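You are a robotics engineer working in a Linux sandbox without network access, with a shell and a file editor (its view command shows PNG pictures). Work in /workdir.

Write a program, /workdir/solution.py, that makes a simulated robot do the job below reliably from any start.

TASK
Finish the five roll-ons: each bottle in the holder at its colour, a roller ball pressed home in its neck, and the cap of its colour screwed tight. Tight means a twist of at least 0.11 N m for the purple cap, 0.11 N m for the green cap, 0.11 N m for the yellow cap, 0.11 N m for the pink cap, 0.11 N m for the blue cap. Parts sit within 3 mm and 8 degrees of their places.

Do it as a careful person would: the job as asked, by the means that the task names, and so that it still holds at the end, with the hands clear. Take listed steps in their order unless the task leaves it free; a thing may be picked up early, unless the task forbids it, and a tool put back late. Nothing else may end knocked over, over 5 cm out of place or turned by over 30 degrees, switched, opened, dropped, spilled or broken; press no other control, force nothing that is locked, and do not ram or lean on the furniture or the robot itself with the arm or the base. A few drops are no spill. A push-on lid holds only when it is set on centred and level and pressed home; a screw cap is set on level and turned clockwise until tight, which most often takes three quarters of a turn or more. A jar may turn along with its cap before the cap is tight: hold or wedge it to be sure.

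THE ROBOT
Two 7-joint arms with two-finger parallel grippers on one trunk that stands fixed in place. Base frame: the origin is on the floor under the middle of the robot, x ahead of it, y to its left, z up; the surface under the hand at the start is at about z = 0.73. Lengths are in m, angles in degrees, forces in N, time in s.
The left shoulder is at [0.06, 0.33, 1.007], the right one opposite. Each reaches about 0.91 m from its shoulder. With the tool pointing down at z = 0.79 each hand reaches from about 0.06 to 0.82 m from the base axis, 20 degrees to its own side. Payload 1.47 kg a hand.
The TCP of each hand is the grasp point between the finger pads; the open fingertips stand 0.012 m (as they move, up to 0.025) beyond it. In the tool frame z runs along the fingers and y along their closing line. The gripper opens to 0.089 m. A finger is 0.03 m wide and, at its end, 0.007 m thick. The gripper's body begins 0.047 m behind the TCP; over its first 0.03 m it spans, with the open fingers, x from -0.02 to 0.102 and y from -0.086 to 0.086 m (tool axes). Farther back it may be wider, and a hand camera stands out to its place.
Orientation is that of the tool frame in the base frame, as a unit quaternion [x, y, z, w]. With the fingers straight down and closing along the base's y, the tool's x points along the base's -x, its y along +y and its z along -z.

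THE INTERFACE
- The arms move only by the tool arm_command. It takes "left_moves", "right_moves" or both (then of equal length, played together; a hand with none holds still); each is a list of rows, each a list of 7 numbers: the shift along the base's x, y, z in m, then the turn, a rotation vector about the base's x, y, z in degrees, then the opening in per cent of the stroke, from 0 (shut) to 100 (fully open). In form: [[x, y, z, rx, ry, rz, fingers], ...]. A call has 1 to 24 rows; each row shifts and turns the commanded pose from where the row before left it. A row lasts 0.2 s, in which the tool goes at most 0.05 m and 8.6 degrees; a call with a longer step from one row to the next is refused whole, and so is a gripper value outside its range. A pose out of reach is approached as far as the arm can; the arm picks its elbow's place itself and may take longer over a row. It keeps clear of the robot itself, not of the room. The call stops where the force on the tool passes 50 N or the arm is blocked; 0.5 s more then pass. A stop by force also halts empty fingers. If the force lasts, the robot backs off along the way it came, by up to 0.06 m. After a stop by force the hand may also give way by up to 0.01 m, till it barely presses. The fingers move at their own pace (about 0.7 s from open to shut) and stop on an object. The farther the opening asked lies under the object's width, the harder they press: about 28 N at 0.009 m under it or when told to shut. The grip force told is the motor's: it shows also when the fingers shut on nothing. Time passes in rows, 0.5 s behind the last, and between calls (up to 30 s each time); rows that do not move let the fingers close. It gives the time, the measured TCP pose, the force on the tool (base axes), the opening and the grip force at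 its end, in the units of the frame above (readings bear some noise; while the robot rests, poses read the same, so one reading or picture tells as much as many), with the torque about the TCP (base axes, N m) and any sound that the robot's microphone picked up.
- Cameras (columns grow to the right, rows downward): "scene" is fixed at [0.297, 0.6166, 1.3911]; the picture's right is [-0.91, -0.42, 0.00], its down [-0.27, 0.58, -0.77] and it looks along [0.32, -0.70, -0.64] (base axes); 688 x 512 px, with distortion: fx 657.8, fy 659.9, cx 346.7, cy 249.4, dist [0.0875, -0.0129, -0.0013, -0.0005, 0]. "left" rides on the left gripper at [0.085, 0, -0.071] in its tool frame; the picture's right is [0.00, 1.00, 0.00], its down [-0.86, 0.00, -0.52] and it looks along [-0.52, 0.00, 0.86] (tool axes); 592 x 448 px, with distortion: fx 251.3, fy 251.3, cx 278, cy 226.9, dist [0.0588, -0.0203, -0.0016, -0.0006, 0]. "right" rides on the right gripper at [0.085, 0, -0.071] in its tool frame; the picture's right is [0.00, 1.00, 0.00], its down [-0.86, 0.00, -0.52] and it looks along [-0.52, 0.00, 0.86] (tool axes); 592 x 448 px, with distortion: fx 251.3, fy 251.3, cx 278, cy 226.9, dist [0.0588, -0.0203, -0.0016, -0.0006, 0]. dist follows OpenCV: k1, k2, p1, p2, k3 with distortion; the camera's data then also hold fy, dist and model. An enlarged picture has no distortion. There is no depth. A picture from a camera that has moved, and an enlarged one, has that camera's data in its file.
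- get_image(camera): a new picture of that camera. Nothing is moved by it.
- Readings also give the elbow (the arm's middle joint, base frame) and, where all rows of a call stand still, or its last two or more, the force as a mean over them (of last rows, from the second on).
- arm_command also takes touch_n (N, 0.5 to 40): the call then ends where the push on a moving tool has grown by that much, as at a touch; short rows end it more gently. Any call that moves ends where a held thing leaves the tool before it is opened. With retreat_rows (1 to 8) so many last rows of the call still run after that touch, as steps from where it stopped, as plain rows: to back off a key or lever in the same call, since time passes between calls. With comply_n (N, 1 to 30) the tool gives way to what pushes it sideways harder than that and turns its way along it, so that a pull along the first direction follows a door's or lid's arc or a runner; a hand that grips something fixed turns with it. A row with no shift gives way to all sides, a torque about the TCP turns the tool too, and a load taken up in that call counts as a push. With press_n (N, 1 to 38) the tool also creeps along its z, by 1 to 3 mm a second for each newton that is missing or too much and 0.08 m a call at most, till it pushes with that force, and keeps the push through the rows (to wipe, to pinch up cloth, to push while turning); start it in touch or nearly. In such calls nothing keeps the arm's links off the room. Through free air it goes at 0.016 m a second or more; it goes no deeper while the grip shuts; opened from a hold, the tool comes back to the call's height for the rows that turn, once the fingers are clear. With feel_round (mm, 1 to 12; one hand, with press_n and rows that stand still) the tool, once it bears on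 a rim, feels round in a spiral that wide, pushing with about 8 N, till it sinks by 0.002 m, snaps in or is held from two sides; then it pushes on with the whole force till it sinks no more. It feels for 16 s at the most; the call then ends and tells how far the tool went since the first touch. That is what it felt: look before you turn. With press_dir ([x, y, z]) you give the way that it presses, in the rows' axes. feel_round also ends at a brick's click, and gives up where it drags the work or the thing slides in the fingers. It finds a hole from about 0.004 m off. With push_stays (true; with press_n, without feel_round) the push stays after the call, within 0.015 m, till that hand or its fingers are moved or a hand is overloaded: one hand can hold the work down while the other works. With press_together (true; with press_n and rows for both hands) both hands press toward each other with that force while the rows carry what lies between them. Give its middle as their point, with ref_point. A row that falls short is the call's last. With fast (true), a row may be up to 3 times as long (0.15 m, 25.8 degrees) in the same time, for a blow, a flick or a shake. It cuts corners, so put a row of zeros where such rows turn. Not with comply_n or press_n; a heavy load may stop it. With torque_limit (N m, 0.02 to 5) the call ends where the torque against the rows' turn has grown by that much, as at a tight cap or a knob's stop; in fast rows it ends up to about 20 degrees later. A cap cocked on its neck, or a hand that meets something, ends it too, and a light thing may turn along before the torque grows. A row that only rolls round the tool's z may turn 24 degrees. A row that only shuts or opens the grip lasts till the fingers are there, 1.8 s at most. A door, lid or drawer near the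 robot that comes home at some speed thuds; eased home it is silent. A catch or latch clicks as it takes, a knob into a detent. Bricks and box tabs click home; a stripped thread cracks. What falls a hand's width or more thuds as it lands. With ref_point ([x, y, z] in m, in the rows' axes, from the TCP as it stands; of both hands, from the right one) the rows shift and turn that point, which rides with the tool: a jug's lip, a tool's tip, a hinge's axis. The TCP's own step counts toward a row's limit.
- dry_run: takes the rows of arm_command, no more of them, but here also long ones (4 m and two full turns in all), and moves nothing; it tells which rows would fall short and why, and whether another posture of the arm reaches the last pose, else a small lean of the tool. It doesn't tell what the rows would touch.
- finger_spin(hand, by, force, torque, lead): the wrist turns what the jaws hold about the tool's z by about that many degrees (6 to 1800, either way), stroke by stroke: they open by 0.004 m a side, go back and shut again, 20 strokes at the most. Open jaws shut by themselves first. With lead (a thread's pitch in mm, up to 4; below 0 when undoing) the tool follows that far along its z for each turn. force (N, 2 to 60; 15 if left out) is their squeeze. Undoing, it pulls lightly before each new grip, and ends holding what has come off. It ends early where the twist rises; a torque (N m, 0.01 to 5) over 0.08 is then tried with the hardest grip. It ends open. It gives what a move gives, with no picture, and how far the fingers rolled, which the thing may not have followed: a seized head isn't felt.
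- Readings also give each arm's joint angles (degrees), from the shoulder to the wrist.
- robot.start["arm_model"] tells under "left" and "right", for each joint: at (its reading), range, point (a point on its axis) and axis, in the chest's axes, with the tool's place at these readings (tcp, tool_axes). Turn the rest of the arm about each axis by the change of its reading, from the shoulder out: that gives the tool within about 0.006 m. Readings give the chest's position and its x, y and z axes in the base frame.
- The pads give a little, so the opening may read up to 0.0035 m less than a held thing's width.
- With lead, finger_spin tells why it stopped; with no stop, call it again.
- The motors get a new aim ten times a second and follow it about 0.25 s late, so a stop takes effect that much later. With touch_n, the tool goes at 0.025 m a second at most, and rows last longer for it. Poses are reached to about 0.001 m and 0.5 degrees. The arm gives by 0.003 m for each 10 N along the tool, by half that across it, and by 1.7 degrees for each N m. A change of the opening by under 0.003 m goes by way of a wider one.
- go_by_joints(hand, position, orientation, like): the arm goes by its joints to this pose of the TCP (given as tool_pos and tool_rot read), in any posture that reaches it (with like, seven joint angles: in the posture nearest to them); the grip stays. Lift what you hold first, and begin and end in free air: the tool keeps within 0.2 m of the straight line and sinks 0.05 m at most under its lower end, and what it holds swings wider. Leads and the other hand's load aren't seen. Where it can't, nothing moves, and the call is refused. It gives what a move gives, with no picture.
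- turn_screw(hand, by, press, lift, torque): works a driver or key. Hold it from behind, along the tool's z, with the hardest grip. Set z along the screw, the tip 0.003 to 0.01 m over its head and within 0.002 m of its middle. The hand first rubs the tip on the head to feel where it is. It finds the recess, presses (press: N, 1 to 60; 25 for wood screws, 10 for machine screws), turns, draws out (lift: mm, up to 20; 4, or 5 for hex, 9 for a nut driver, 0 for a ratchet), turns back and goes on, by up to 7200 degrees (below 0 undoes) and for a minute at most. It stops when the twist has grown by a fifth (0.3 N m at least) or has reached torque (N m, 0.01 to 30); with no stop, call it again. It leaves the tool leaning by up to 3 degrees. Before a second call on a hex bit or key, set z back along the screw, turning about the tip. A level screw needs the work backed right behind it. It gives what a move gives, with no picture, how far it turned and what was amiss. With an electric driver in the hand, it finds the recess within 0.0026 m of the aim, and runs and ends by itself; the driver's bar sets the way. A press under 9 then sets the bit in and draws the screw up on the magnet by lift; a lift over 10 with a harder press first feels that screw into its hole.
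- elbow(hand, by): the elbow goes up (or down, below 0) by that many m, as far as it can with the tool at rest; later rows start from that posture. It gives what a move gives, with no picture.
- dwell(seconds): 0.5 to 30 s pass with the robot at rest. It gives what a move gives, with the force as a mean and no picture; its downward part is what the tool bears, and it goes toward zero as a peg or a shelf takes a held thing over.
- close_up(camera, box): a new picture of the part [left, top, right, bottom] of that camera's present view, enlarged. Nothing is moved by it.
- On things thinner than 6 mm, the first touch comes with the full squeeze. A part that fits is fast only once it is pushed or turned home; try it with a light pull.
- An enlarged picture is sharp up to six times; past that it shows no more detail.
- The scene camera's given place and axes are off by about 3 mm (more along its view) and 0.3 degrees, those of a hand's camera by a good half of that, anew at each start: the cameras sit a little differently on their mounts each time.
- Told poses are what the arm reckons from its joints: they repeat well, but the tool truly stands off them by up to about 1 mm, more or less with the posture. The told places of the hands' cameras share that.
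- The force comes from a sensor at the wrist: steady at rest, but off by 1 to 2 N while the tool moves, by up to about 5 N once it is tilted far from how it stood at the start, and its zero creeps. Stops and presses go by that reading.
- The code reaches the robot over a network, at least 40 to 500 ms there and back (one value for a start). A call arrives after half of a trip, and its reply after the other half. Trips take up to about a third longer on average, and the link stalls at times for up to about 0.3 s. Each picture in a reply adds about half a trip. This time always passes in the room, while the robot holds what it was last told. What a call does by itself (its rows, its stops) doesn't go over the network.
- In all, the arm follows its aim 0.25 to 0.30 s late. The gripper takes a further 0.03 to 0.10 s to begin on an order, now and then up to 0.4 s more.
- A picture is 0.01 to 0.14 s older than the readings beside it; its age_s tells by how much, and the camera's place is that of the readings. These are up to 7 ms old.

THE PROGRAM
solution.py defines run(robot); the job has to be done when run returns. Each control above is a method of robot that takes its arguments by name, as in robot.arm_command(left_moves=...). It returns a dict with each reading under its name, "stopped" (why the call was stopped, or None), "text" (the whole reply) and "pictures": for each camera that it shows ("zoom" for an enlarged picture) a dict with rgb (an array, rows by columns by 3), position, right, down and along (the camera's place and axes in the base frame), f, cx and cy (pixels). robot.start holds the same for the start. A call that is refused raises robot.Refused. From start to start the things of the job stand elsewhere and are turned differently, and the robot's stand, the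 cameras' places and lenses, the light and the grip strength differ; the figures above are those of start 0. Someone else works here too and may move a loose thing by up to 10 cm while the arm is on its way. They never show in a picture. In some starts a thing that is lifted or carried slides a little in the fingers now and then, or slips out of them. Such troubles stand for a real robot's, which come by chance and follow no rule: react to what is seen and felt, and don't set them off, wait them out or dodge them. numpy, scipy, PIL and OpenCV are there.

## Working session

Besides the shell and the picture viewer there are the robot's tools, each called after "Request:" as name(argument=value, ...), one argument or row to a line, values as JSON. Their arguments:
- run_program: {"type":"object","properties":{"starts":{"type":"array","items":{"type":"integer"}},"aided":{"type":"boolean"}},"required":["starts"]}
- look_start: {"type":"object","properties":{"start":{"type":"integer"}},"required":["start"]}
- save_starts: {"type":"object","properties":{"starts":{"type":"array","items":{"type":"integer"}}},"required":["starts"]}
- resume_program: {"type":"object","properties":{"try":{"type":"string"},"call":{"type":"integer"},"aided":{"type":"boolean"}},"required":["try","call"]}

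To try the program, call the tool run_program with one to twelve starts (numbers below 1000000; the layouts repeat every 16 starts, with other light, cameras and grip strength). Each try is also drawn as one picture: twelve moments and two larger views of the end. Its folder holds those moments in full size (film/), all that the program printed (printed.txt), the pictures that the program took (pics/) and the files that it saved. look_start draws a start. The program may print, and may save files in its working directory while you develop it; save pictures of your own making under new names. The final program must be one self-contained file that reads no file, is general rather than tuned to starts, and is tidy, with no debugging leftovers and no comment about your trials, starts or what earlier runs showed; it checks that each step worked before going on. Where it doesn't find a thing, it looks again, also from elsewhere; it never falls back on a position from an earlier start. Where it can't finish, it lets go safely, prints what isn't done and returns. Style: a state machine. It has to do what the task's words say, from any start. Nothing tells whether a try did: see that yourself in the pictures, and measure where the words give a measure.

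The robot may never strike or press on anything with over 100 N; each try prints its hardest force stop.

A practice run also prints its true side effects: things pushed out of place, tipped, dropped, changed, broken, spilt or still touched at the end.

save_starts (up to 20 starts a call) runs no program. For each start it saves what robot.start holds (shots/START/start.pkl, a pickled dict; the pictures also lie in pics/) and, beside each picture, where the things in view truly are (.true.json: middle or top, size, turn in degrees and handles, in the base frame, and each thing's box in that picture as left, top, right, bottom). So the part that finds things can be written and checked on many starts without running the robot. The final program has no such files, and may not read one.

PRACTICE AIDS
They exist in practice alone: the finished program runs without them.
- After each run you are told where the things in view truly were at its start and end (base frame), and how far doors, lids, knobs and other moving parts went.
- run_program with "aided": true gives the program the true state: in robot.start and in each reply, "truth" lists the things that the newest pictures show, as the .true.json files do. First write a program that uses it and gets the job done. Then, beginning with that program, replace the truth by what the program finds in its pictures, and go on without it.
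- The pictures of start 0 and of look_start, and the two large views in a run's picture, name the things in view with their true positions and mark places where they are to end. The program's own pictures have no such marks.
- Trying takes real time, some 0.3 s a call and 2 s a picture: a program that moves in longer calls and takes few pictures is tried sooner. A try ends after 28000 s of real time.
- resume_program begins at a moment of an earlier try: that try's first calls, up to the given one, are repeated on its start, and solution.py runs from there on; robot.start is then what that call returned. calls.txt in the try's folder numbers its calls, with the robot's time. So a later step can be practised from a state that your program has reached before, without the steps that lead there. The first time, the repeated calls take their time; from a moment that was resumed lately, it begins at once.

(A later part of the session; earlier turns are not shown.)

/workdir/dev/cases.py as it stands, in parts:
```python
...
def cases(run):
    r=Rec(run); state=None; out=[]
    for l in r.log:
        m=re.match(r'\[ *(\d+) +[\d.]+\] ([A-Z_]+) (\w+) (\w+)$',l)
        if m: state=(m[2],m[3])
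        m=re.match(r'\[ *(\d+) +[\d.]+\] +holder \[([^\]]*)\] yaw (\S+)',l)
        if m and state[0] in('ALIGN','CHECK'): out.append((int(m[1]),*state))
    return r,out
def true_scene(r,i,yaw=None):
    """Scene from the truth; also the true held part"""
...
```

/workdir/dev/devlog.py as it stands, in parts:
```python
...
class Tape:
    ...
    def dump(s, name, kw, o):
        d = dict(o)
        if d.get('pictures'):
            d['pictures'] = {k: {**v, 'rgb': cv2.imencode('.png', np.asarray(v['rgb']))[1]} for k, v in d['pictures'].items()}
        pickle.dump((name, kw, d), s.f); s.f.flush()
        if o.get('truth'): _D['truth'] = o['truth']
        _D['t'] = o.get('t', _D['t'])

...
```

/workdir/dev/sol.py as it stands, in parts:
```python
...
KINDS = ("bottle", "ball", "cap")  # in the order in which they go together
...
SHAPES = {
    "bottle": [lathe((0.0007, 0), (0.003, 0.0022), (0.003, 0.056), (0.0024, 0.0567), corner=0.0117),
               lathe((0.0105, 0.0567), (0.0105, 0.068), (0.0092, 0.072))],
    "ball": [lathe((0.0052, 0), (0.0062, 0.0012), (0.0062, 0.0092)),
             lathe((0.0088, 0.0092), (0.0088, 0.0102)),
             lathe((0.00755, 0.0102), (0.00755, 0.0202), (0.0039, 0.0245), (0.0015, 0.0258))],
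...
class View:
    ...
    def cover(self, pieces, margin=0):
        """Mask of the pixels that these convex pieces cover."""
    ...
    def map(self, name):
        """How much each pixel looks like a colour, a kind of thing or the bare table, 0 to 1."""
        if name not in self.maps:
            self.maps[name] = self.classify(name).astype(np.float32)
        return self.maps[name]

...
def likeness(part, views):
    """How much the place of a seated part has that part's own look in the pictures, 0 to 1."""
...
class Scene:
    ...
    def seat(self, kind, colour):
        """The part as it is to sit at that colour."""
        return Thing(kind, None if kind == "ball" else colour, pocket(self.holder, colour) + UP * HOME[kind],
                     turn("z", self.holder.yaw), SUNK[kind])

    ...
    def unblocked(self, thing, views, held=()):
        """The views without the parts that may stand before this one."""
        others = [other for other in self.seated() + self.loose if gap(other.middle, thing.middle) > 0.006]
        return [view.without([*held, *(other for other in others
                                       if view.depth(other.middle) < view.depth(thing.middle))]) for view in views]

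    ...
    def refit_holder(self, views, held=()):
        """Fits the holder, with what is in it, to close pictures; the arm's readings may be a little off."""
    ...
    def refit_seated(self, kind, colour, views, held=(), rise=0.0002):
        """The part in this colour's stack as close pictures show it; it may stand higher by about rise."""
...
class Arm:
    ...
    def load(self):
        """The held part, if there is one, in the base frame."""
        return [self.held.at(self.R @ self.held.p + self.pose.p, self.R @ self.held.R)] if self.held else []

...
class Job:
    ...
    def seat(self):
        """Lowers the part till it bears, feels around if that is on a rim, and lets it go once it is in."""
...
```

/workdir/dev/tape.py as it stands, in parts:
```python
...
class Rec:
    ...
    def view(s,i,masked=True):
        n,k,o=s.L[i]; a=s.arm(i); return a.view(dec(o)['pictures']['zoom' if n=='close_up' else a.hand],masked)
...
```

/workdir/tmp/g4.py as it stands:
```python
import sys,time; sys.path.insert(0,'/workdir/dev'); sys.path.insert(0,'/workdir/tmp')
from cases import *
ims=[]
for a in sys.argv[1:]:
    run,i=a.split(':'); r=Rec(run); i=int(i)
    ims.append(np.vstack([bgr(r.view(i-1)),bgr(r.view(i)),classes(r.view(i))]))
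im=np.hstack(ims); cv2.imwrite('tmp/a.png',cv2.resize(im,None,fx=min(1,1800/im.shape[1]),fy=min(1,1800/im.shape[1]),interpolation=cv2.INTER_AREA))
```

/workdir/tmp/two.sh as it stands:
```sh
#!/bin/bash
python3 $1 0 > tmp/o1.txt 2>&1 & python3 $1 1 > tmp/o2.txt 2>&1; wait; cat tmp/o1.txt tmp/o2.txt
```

View /workdir/tmp/a.png

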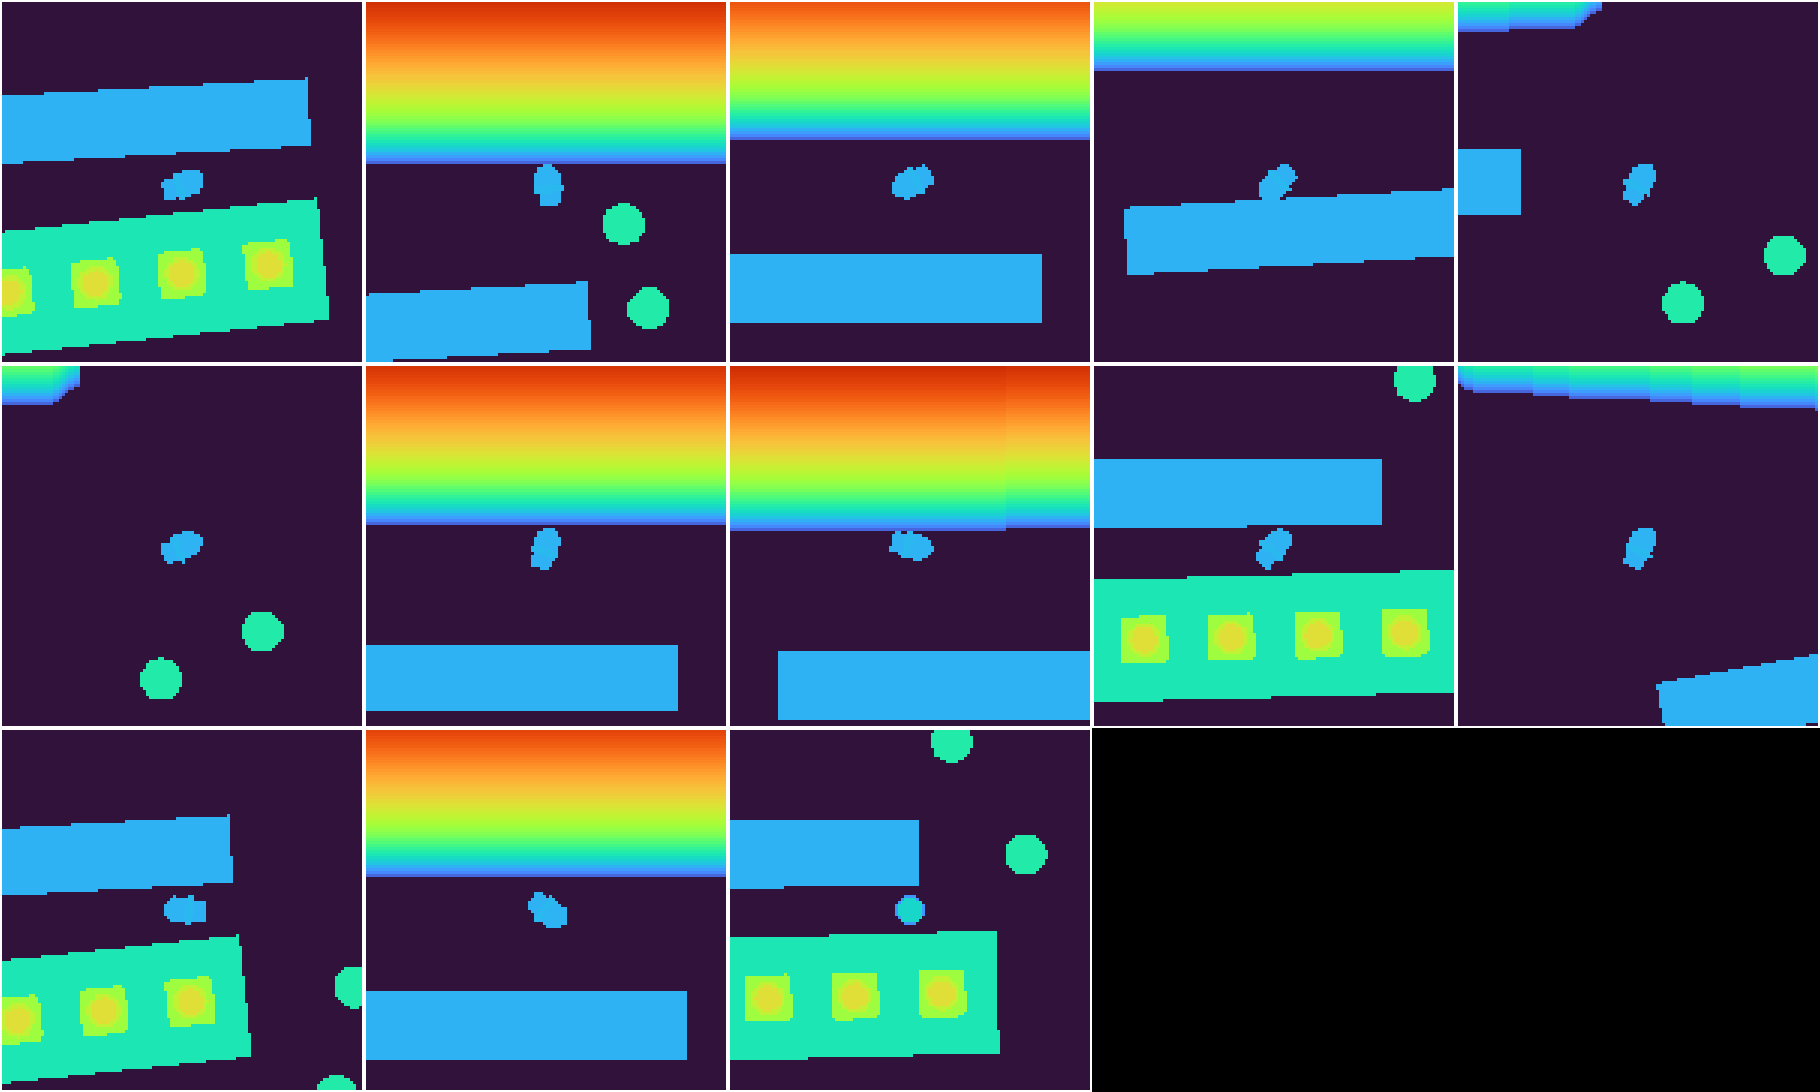

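```bash
cd /workdir && f=runs/018_start42/dev.txt; grep -n "count\|CHECK green" $f | grep -A1 "CHECK green" | grep -v "^--" | head -14 | cut -c1-150; n=$(grep -n "purple stack has" $f | head -1 | cut -d: -f1); sed -n "$((n-25)),$((n+22))p" $f | grep -v " cap \[\|elbow" | cut -c1-170; tail -22 $f | cut -c1-170; echo; f=runs/018_start44/dev.txt; n=$(grep -n "does not get" $f | head -1 | cut -d: -f1); sed -n "$((n-14)),$((n+24))p" $f | cut -c1-170
```

```text
145:[ 180  318.1] CHECK green left
147:[ 184  321.0]     count 1 [0.74, 0.01, 0.0]
309:[ 408  707.1] CHECK green left
311:[ 412  714.9]     count 0 [0.03, 0.01, 0.0]
326:[ 430  741.6] CHECK green right
328:[ 434  751.0]     count 1 [0.27, 0.0, 0.01]
342:[ 452  777.1] CHECK green left
344:[ 456  785.6]     count 0 [0.03, 0.01, 0.0]
360:[ 475  814.0] CHECK green right
362:[ 479  822.8]     count 1 [0.27, 0.0, 0.01]
377:[ 498  850.8] CHECK green left
379:[ 502  859.0]     count 0 [0.03, 0.01, 0.0]
394:[ 521  886.4] CHECK green right
396:[ 525  895.8]     count 1 [0.27, 0.0, 0.01]
[ 892 1513.8]     let go [-0.3 -0.3  0.7] w 0.0147
[ 894 1517.5] PLAN roller ball right cost 0.0 grip [ 0.4699 -0.3203  0.7669] 0/0 open 0.03 -> purple [ 0.3435 -0.0096  0.842 ] 45/0
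[ 894 1517.5] APPROACH purple right
[ 899 1523.8]     refit roller ball [ 0.4698 -0.3198  0.743 ] yaw 0 tilt 0.0 score 0.85 | err [-0.2  0.2  0. ] true yaw 147 tilt 0
[ 899 1523.8] GRASP purple right
[ 901 1530.6]     arm_command 5  [] [0.4695, -0.3197, 0.7665] [0.7, 0.2, 0.8] 0.0296
[ 904 1537.6] CHAOS drop roller ball 1.0 [ 0.3432 -0.0095  0.8881]
[ 906 1540.3] RECOVER purple right
[ 906 1540.3]     let go [ 0.9 -0.1 47.1] w 0.0
[ 907 1541.6] SURVEY purple right
[ 927 1570.1]      holder [ 0.4598 -0.018   0.73  ] yaw -4.6 score 0.63 | err [-0.2  1.   0. ] true yaw -4 tilt 0
[ 927 1570.1]      roller ball [ 0.5695 -0.122   0.7384] yaw 86 tilt 97.0 score 0.80 | err [-0.5 -1.   0.4] true yaw 171 tilt 97
[ 927 1570.1]      roller ball [ 0.6134 -0.0956  0.7384] yaw -155 tilt 97.0 score 0.77 | err [ 1.4 -0.6  0.4] true yaw 112 tilt 97
[ 927 1570.1]      roller ball [0.6854 0.3652 0.7384] yaw 176 tilt 97.0 score 0.54 | err [110.4 393.2 -79.6] true yaw 89 tilt 1
[ 927 1570.1]      green bottle [ 0.4021 -0.0138  0.778 ] yaw -1 tilt 0.0 score 0.41 | err [1.1 0.2 0. ] true yaw 86 tilt 0
[ 927 1570.1] CHECK purple left
[ 931 1579.3]      holder [ 0.4591 -0.0189  0.7299] yaw -4.5 score 0.96 | err [-0.9  0.1 -0.1] true yaw -4 tilt 0
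[ 931 1579.3]     count 2 [0.55, 0.38, 0.0]
[ 931 1579.3]   !! Trouble the purple stack has 2 parts, not 1
[ 931 1579.3] RECOVER purple left
[ 931 1579.3] SURVEY purple left
[ 951 1608.0]      holder [ 0.4595 -0.0181  0.73  ] yaw -4.7 score 0.65 | err [-0.5  0.9  0. ] true yaw -4 tilt 0
[ 951 1608.0]      roller ball [ 0.6138 -0.0939  0.7384] yaw -152 tilt 97.0 score 0.77 | err [1.8 1.1 0.4] true yaw 112 tilt 97
[ 951 1608.0]      roller ball [ 0.5692 -0.1219  0.7384] yaw 87 tilt 97.0 score 0.74 | err [-0.8 -0.9  0.4] true yaw 171 tilt 97
[ 951 1608.0] CHECK purple right
[ 955 1617.5]      holder [ 0.4598 -0.0189  0.7301] yaw -4.4 score 0.83 | err [-0.2  0.1  0.1] true yaw -4 tilt 0
[ 955 1617.5]     count 2 [0.69, 0.62, 0.01]
[ 955 1617.5]     seated roller ball [ 0.3437 -0.0093  0.8269] yaw -4 tilt 0.0 score 0.68 | err [ 0.7  0.7 -0.1] true yaw -170 tilt 2 off [-0.4  0.7  8.9]
[ 955 1617.5] PRESS purple right
[ 958 1622.3]     arm_command 5  [] [0.3437, -0.0096, 0.8652] [0.5, 0.4, 0.6] 0.0
[ 959 1626.1]     arm_command 30 stopped in row 16 (right hand): the force on the tool changed by as much as was asked; the ['heard: snap'] [0.3464, -0.0054, 0.8562] [-0.
[ 960 1627.5] CHECK purple right
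[ 964 1629.8]      holder [ 0.4598 -0.0189  0.7302] yaw -4.4 score 0.83 | err [-0.2  0.1  0.2] true yaw -4 tilt 0
[ 964 1629.8]     count 2 [0.67, 0.76, 0.01]
[1153 2064.8] SCREW blue right
[1155 2068.6]     arm_command 5  [] [0.5752, -0.0281, 0.8464] [-0.1, 0.2, 1.0] 0.0403
[1156 2126.0]     finger_spin  the twist at the wrist rose to the torque asked for ['fingers rolled: 731.0', 'strokes: 7'] [0.5751, -0.0278, 0.841] [0.4, -0.2, 1.0] 0.038
[1157 2127.4] CHECK blue right
[1161 2129.8]      holder [ 0.4602 -0.0179  0.7303] yaw -5.0 score 0.88 | err [0.2 1.1 0.3] true yaw -4 tilt 0
[1161 2129.8]     count 3 [0.86, 0.15, 0.95]
[1161 2129.8]     seated blue cap [ 0.5758 -0.0276  0.8189] yaw -5 tilt 0.0 score 0.93 | err [0.8 0.4 0.9] true yaw -163 tilt 0 off [0.  0.3 0.6]
[1161 2129.8] INSPECT blue right
[1161 2129.8] CHECK yellow right
[1165 2133.5]      holder [ 0.4596 -0.0185  0.7303] yaw -4.8 score 0.89 | err [-0.4  0.5  0.3] true yaw -4 tilt 0
[1165 2133.5]     count 3 [0.87, 0.0, 0.99]
[1165 2133.5]     seated yellow cap [ 0.4599 -0.0182  0.8195] yaw -5 tilt 0.0 score 0.83 | err [0.9 0.8 0.5] true yaw -179 tilt 0 off [0.3 0.3 1.2]
[1165 2133.5] CHECK pink right
[1169 2136.9]      holder [ 0.4594 -0.0181  0.7301] yaw -4.8 score 0.94 | err [-0.6  0.9  0.1] true yaw -4 tilt 0
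[1169 2136.9]     count 3 [0.89, 0.0, 0.98]
[1169 2136.9]     seated pink cap [ 0.5176 -0.023   0.8194] yaw -5 tilt 0.0 score 0.84 | err [ 0.6 -0.   1.4] true yaw 137 tilt 0 off [ 0.4 -0.1  1.3]
[1169 2136.9] CHECK blue right
[1173 2140.3]      holder [ 0.46   -0.0176  0.7304] yaw -5.0 score 0.89 | err [-0.   1.4  0.4] true yaw -4 tilt 0
[1173 2140.3]     count 3 [0.86, 0.18, 0.95]
[1173 2140.3]     seated blue cap [ 0.5755 -0.0274  0.819 ] yaw -5 tilt 0.0 score 0.94 | err [0.5 0.6 1. ] true yaw -163 tilt 0 off [-0.   0.4  0.7]
[1173 2140.3] FINISH blue right
[1174 2145.2] END cpu 287

[1108 1995.7]     arm_command 5  [] [0.3727, 0.1323, 0.7739] [-1.4, -1.1, -0.2] 0.0251
[1109 1999.6]     arm_command 3 stopped in row 16 (left hand): the force on the tool changed by as much as was asked; the  [] [0.3727, 0.1322, 0.7653] [-1.2, -0.9, 0.7] 0
[1109 1999.6]     let go [-0.7 -0.1 -0.5] w 0.0251
[1111 2003.1] PLAN green cap left cost 0.0 grip [0.3594 0.1398 0.7691] 330/0 open 0.040999999999999995 -> green [0.568  0.0512 0.8391] 330/0
[1111 2003.1] APPROACH green left
[1113 2006.7]      elbow [-9.6, 18.5, 50.7, 117.2, 161.9, -52.3, -159.2]
[1116 2007.8]     refit green cap [0.3593 0.1403 0.7475] yaw 0 tilt 0.0 score 0.98 | err [-0.7  0.3  0.5] true yaw -15 tilt 0
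[1116 2007.8] GRASP green left
[1118 2015.0]     arm_command 5  [] [0.3595, 0.1405, 0.7696] [-0.6, -0.2, 0.3] 0.0416
[1120 2018.8] CARRY green left
[1121 2020.1]      elbow [-7.0, 15.7, 46.5, 115.8, 165.9, -54.0, -163.4]
[1123 2024.1]      elbow [22.2, 71.3, 50.4, 23.4, 132.8, -92.7, -170.0]
[1125 2026.7]      elbow [21.6, 71.1, 51.5, 24.5, 131.9, -92.4, -169.4]
[1127 2028.7]      elbow [21.4, 71.2, 52.7, 24.7, 130.8, -92.4, -169.1]
[1127 2028.7]   !! OutOfReach the left arm does not get to its place
[1127 2028.7] RECOVER green left
[1128 2029.9]      elbow [21.4, 71.2, 52.7, 24.7, 130.8, -92.4, -169.1]
[1130 2033.1]      elbow [42.0, 71.8, 59.4, 26.3, 125.0, -93.0, -166.7]
[1132 2035.1]      elbow [43.2, 72.2, 60.5, 25.5, 123.7, -93.2, -166.8]
[1134 2037.0]      elbow [43.7, 72.3, 61.4, 25.4, 122.8, -93.4, -166.6]
[1134 2037.0]   !! OutOfReach the left arm does not get to its place
[1134 2037.0] RECOVER green left
[1135 2038.2]      elbow [43.7, 72.3, 61.4, 25.4, 122.8, -93.4, -166.6]
[1137 2042.5]      elbow [-12.8, 16.0, 53.5, 117.2, 163.5, -53.1, -160.7]
[1137 2042.5] SET_DOWN green left
[1140 2043.7]     held green cap [0.3599 0.1401 0.8695] yaw -0 tilt 1.4 score 0.97 | err [-0.1  0.1 -0.5] true yaw -15 tilt 1 in hand [ 0.   0.  22.2] w 0.0251
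[1142 2050.7]     arm_command 5  [] [0.3594, 0.1409, 0.7774] [-0.5, -0.4, 0.1] 0.0251
[1143 2054.1]     arm_command 3 stopped in row 14 (left hand): the force on the tool changed by as much as was asked; the  [] [0.3592, 0.1404, 0.77] [-0.6, -0.2, 0.2] 0.0
[1143 2054.1]     let go [-0.1  0.   0.3] w 0.0251
[1145 2057.7] SURVEY green left
[1146 2059.2]      elbow [0.0, 14.3, 38.0, 118.1, 168.1, -49.9, -165.3]
[1148 2062.5]      elbow [-52.2, 2.2, 64.2, 108.8, 175.8, -60.3, -166.3]
[1151 2065.2]      elbow [-52.2, 2.2, 64.2, 108.8, 175.8, -60.3, -166.3]
[1153 2068.8]      elbow [-12.2, 44.1, 45.3, 56.8, 140.8, -69.3, -153.8]
[1155 2070.2]      elbow [-6.7, 41.5, 31.8, 55.6, 151.8, -67.1, -159.2]
[1158 2073.8]   !! OutOfReach the left arm does not get to its place
[1158 2073.8] RECOVER green left
[1158 2073.8] SURVEY green left
[1160 2077.8]      elbow [-56.4, 11.4, 63.4, 103.0, 167.3, -62.2, -169.3]
```

```bash
cd /workdir && f=runs/018_start42/dev.txt; n=$(grep -n "holder is not" $f | head -1 | cut -d: -f1); sed -n "$((n-3)),$((n+1))p" $f | cut -c1-170; c=$(sed -n "${n}p" $f | cut -c2-5 | tr -d ' '); python3 tmp/g4.py 018_start42:412 018_start42:434 018_start42:$c; grep -n "elbow" runs/018_start44/dev.txt | awk -F'[][]' '{split($4,a,","); if (a[6]+0<0 && !d) {print; d=1}}'
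```

```text
[1101 1984.6]     arm_command 5 stopped in row 13 (right hand): the force on the tool changed by as much as was asked; the [] [0.3447, -0.0091, 0.8452] [0.1, -0.1, 1.2] 0
[1101 1984.6]     let go [0.5 0.2 6.4] w 0.0253
[1103 1987.3] CHECK purple right
[1107 1989.7]   !! Trouble the holder is not where it was
[1107 1989.7] RECOVER purple right
756:[1095 1970.7]      elbow [86.7, 40.5, -19.4, 102.4, 143.4, -68.9, -43.0]
```

View /workdir/tmp/a.png

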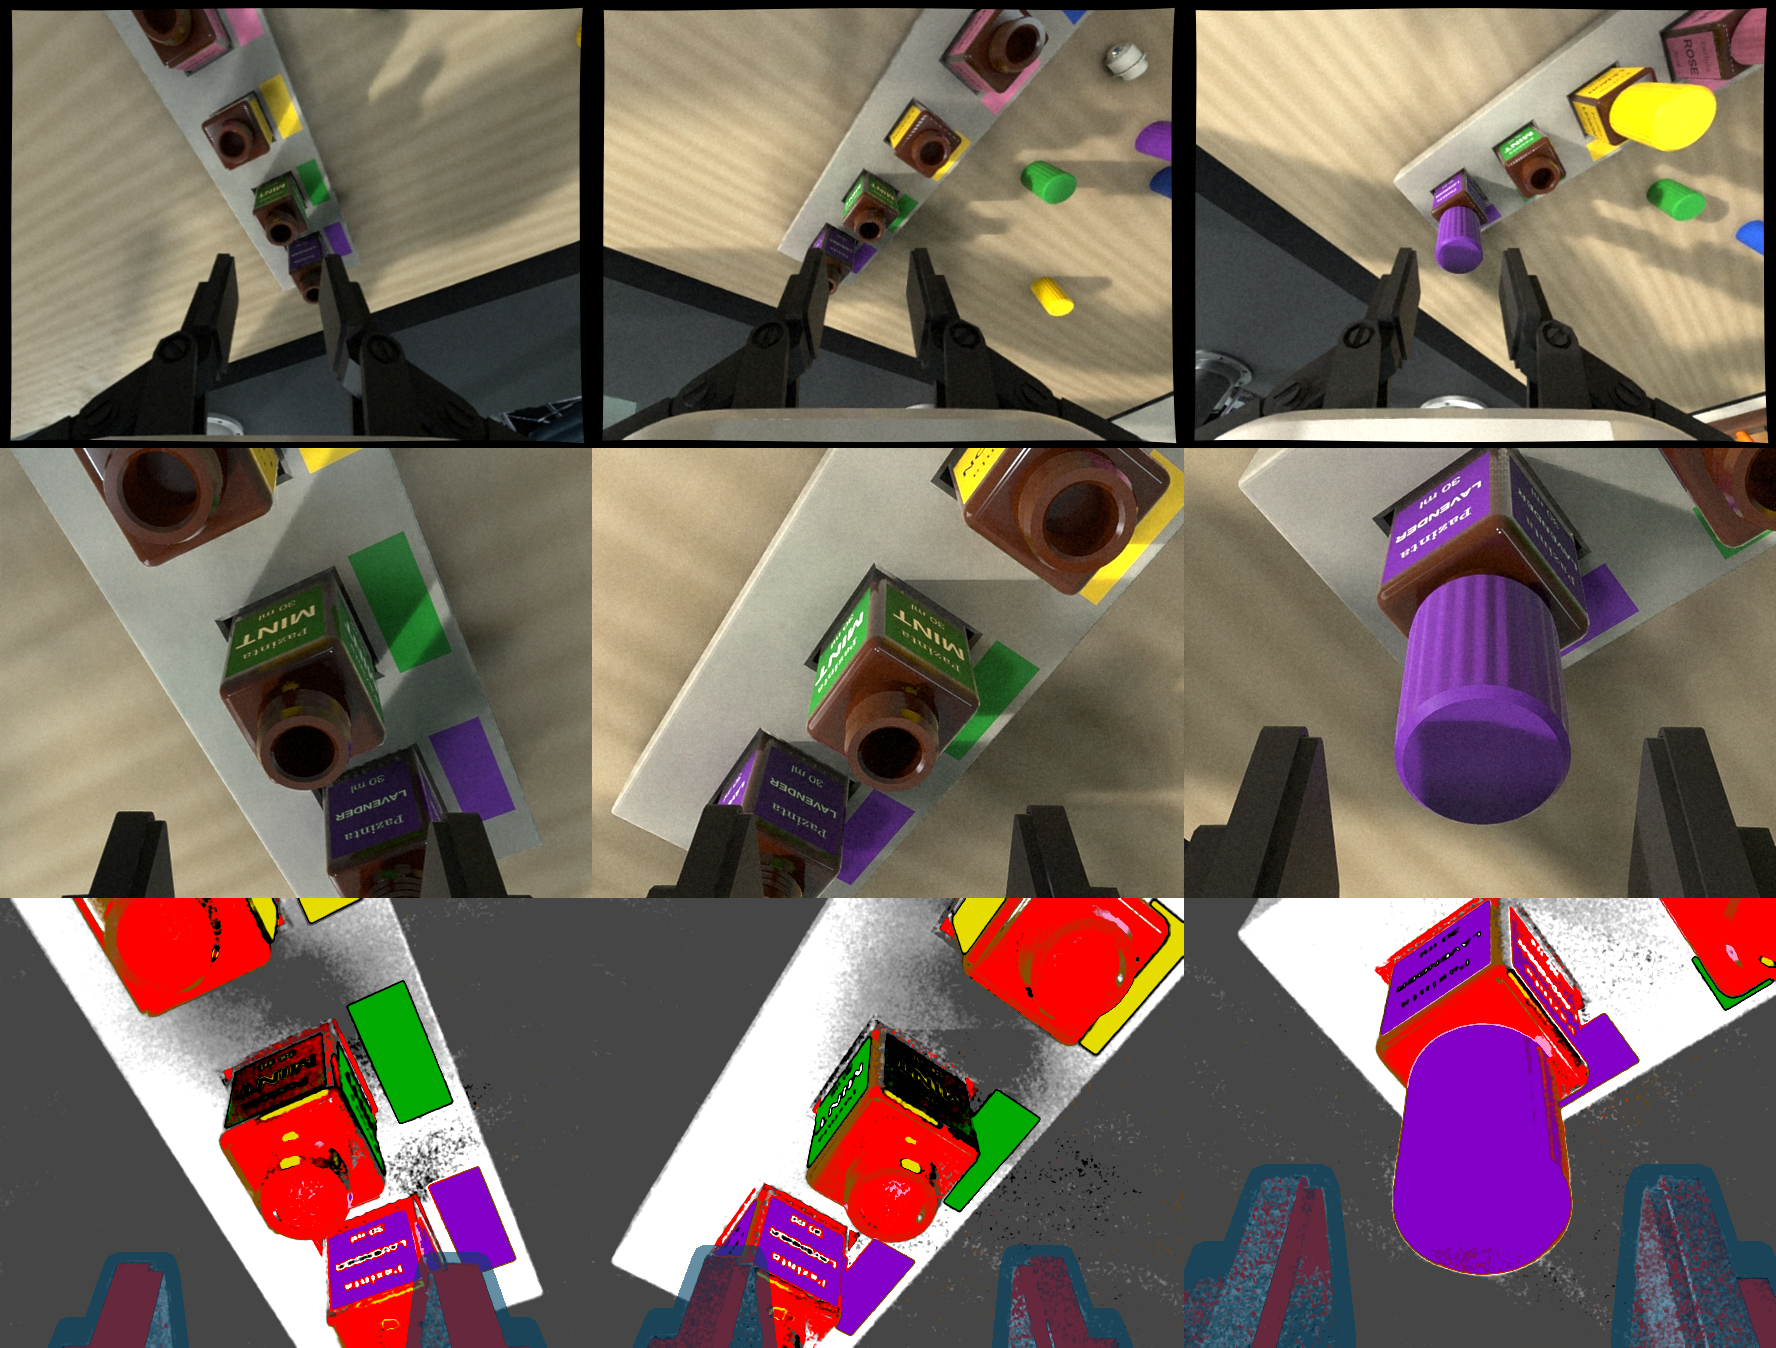

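```bash
cd /workdir && sed -n "748,757p" runs/018_start44/dev.txt | cut -c1-200; python3 dev/tape.py 018_start44 1086 1097 | cut -c1-200; cat > tmp/a10.py <<'EOF'
import sys,time; sys.path.insert(0,'/workdir/dev')
from cases import *
RUNS=[x.split('/')[-1] for x in sorted(glob.glob('/workdir/runs/01[678]_*'))][int(sys.argv[1])::2]; out=[]
def like(part,views,pieces,name):
    return float(np.concatenate([np.zeros(1)]+[v.map(name)[v.cover(map(part.world,pieces))&(v.clear>.9)] for v in views]).mean())
for run in RUNS:
    r,C=cases(run); y0=float(re.search(r'holder .*? yaw (\S+)',' '.join(r.log[:30]))[1]); seen=set()
    for i,st,col in C:
        if st!='CHECK': continue
        sc,held=true_scene(r,i,y0); key=(col,sc.filled[col],r.L[i][1]['camera'])
        if key in seen: continue
        seen.add(key); V=[r.view(i-1),r.view(i)]
        try: sc.refit_holder(V,[sc.seat(k,col) for k in KINDS])
        except Trouble: print('holder lost',run,i); continue
        b=sc.seat('bottle',col); U=sc.unblocked(b,V); top=[np.maximum(p,(-1,-1,0.055)) for p in SHAPES['bottle']]
        L=[like(b,U,top,col+' bottle'),like(b,U,top[:1],col+' bottle'),like(b,U,top[1:],col+' bottle')]+[float(likeness(sc.seat(k,col),sc.unblocked(sc.seat(k,col),V))) for k in KINDS]
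        k=KINDS[max(sc.filled[col]-1,0)]; L.append(sc.refit_seated(k,col,V,rise=.005).score)
        out.append((run,i,sc.filled[col],L))
pickle.dump(out,open(f'tmp/a10_{sys.argv[1]}.pkl','wb'))
EOF
time tmp/two.sh tmp/a10.py; python3 - <<'EOF'
import pickle,numpy as np
np.set_printoptions(precision=2,suppress=True)
o=pickle.load(open('/workdir/tmp/a10_0.pkl','rb'))+pickle.load(open('/workdir/tmp/a10_1.pkl','rb'))
for n in range(4):
    A=np.array([x[3] for x in o if x[2]==n]); print(n,len(A),'min',A.min(0),'5%',np.percentile(A,5,0),'max',A.max(0))
for x in o:
    if x[2]==0: print(x[0],x[1],np.array(x[3]))
EOF
```

```text
[1084 1941.1] CARRY green left
[1085 1945.4] SET_DOWN green left
[1088 1946.6]     held green cap [0.359  0.0697 0.8638] yaw -135 tilt 90.5 score 0.98 | err [ 0.  -0.3 -0.2] true yaw 138 tilt 91 in hand [-1.5 -0.  25.2] w 0.0251
[1090 1953.7]     arm_command 5  [] [0.3725, 0.0826, 0.7673] [-0.7, -0.2, 0.0] 0.0251
[1091 1957.5]     arm_command 3 stopped in row 16 (left hand): the force on the tool changed by as much as was asked; the  [] [0.3731, 0.0831, 0.759] [-0.7, 0.2, 0.4] 0.0251
[1091 1957.5]     let go [0.2 0.2 0.6] w 0.0251
[1093 1961.0] PLAN green cap left cost 16.4 grip [0.3469 0.0566 0.7584] 45/52 open 0.040999999999999995 -> None [0.3734 0.1323 0.7658] 330/-38
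[1093 1961.0] APPROACH green left
[1095 1970.7]      elbow [86.7, 40.5, -19.4, 102.4, 143.4, -68.9, -43.0]
[1098 1971.9]     refit green cap [0.3597 0.0702 0.7429] yaw -134 tilt 90.0 score 0.99 | err [-0.3  0.2 -0.1] true yaw 135 tilt 90
1086 dwell r 1 [0 0 0 0 0 0] 0 {'seconds': 0.5} [0.3, -0.4493, 1.0002] [-5.1, -44.7, -16.5, 146.9, -11.6, 76.6, -14.4] 0.0  
1087 get_image l 1 [0 0 0 0 0 0] 0 {}     
1088 close_up l 1 [0 0 0 0 0 0] 0 {'box': [190, 209, 359, 337]}     
1089 arm_command l 3 [ 0.001 -0.     0.001 -0.007 -0.007  0.   ] 0 {} [0.3736, 0.083, 0.8816] [15.4, 12.7, -0.5, 124.6, 44.1, 79.2, -143.3] 0.0251  ["left joints allow a turn about the tool's z of: [3
1090 arm_command l 23 [-0.001  0.    -0.114 -0.007 -0.007  0.   ] 0 {'touch_n': 5} [0.3725, 0.0826, 0.7673] [14.9, 28.2, 1.4, 124.2, 47.7, 67.7, -153.5] 0.0251  ["left joints allow a turn about the to
1091 arm_command l 23 [ 0.     0.001 -0.016 -0.007 -0.007  0.   ] 0 {'touch_n': 3} [0.3731, 0.0831, 0.759] [14.8, 29.5, 1.6, 123.8, 47.9, 67.0, -154.2] 0.0251 stopped in row 16 (left hand): the force 
1092 arm_command l 2 [0. 0. 0. 0. 0. 0.] 41 {} [0.3728, 0.0832, 0.759] [14.8, 29.5, 1.6, 123.8, 47.8, 67.1, -154.2] 0.0363  ["left joints allow a turn about the tool's z of: [20.0, -340.0]"]
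1093 arm_command l 8 [ 0.     0.     0.119 -0.062 -0.063  0.   ] 41 {} [0.3727, 0.0831, 0.8777] [13.4, 13.2, 1.6, 124.8, 43.8, 78.6, -143.4] 0.0363  ["left joints allow a turn about the tool's z of: [
1094 arm_command l 24 [ -0.026  -0.026  -0.     -0.115  -0.125 180.236] 46 {} [0.3462, 0.0566, 0.877] [100.4, 46.2, -39.6, 100.7, 157.1, -64.0, -55.2] 0.0416  ["left joints allow a turn about the tool
1095 elbow l 1 [0 0 0 0 0 0] 0 {'by': 0.1} [0.3461, 0.0566, 0.8772] [86.7, 40.5, -19.4, 102.4, 143.4, -68.9, -43.0] 0.0416  
1096 dwell r 1 [0 0 0 0 0 0] 0 {'seconds': 0.5} [0.3, -0.4493, 1.0002] [-5.1, -44.7, -16.5, 146.9, -11.6, 76.6, -14.4] 0.0  
1097 get_image l 1 [0 0 0 0 0 0] 0 {}     
0 22 min [ 0.02  0.02  0.01  0.    0.    0.   -0.02] 5% [0.05 0.05 0.02 0.   0.1  0.   0.  ] max [0.77 0.76 0.87 0.14 0.98 0.33 0.34]
1 125 min [0.65 0.68 0.51 0.27 0.   0.   0.29] 5% [0.83 0.84 0.88 0.6  0.   0.   0.56] max [0.97 0.97 0.98 0.99 0.38 0.03 0.95]
2 111 min [0.5  0.53 0.34 0.5  0.34 0.   0.28] 5% [0.58 0.61 0.37 0.63 0.49 0.   0.38] max [0.67 0.71 0.48 0.99 0.91 0.2  0.92]
3 136 min [0.87 0.86 0.94 0.5  0.   0.76 0.74] 5% [0.9  0.89 0.97 0.63 0.   0.83 0.8 ] max [0.99 0.99 1.   0.99 0.69 0.99 1.  ]
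016_start16 97 [0.43 0.45 0.5  0.   0.18 0.31 0.12]
016_start23 185 [0.51 0.54 0.56 0.   0.19 0.19 0.15]
017_start18 169 [0.38 0.41 0.48 0.   0.62 0.23 0.26]
017_start20 115 [0.13 0.14 0.03 0.   0.79 0.   0.1 ]
017_start20 153 [0.06 0.06 0.01 0.   0.77 0.   0.03]
017_start20 349 [0.3  0.32 0.19 0.   0.93 0.04 0.  ]
018_start34 116 [0.77 0.76 0.87 0.   0.   0.33 0.27]
018_start36 303 [0.43 0.47 0.38 0.   0.4  0.11 0.27]
018_start36 326 [0.58 0.66 0.44 0.14 0.61 0.15 0.16]
018_start42 63 [0.17 0.18 0.11 0.   0.96 0.   0.02]
018_start42 98 [ 0.19  0.2   0.11  0.01  0.98  0.02 -0.02]
018_start42 157 [0.13 0.13 0.06 0.02 0.82 0.05 0.03]
016_start17 184 [0.4  0.43 0.46 0.   0.3  0.17 0.09]
017_start19 119 [0.38 0.4  0.46 0.   0.19 0.18 0.08]
017_start25 63 [0.26 0.28 0.19 0.03 0.91 0.07 0.04]
017_start25 98 [0.33 0.35 0.38 0.   0.33 0.17 0.08]
017_start25 132 [0.26 0.3  0.13 0.   0.47 0.15 0.01]
017_start25 249 [0.4  0.43 0.51 0.   0.1  0.21 0.34]
018_start35 117 [0.38 0.41 0.46 0.   0.18 0.19 0.08]
018_start43 116 [0.02 0.02 0.02 0.   0.97 0.   0.  ]
018_start43 262 [0.05 0.05 0.03 0.   0.88 0.   0.01]
018_start46 120 [0.23 0.25 0.12 0.   0.8  0.   0.16]
real	2m53.179s
user	5m23.620s
sys	0m2.489s
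```

```bash
cd /workdir && ls dev tmp | head -100 && wc -l dev/s*.py && cat dev/build.sh
```

```text
dev:
build.sh
cases.py
data.py
devlog.py
ed.py
s1_shapes.py
s2_view.py
s3_fit.py
s4_find.py
s5_plan.py
s6_scene.py
s7_arm.py
s8_job.py
sol.py
t_caps.py
t_chaos.py
t_lying.py
tape.py

tmp:
a.png
a1.py
a10.py
a10_0.pkl
a10_1.pkl
a2.py
a3.py
a4.py
a5.py
a6.py
a7.py
a8.py
a9.py
b.png
b1.py
bad_0.pkl
bad_1.pkl
balls_011_start0.pkl
balls_011_start1.pkl
balls_011_start2.pkl
balls_011_start3.pkl
balls_011_start4.pkl
balls_011_start5.pkl
balls_011_start6.pkl
balls_011_start7.pkl
balls_014_start10.pkl
balls_014_start11.pkl
balls_014_start12.pkl
balls_014_start13.pkl
balls_014_start14.pkl
balls_014_start15.pkl
balls_014_start8.pkl
balls_014_start9.pkl
c.png
c1.py
c2.py
c3.py
c4.py
c5.py
c6.py
c7.py
colstat.py
d1.py
d2.py
d3.py
d4.py
d9.pkl
e1.py
e2.py
ends.pkl
f1.py
f2.py
f3.py
f4.py
g1.py
g2.py
g3.py
g4.py
g5.py
g6.py
g7.py
g8.py
g9.py
h.png
h1.py
h2.py
h3.py
h4.py
h5.py
h6.py
hand.py
hard_18.pkl
hard_19.pkl
j.py
meas.py
mk.py
o1.txt
o2.txt
o3.txt
   223 dev/s1_shapes.py
   142 dev/s2_view.py
   165 dev/s3_fit.py
   225 dev/s4_find.py
   252 dev/s5_plan.py
   234 dev/s6_scene.py
   146 dev/s7_arm.py
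   420 dev/s8_job.py
  1807 dev/sol.py
  3614 total
#!/bin/bash
cd /workdir/dev && cat s[0-9]_*.py > sol.py
if [ "$1" = dev ]; then cat sol.py devlog.py > ../solution.py; fi
if [ "$1" = final ]; then cp sol.py ../solution.py; fi
```

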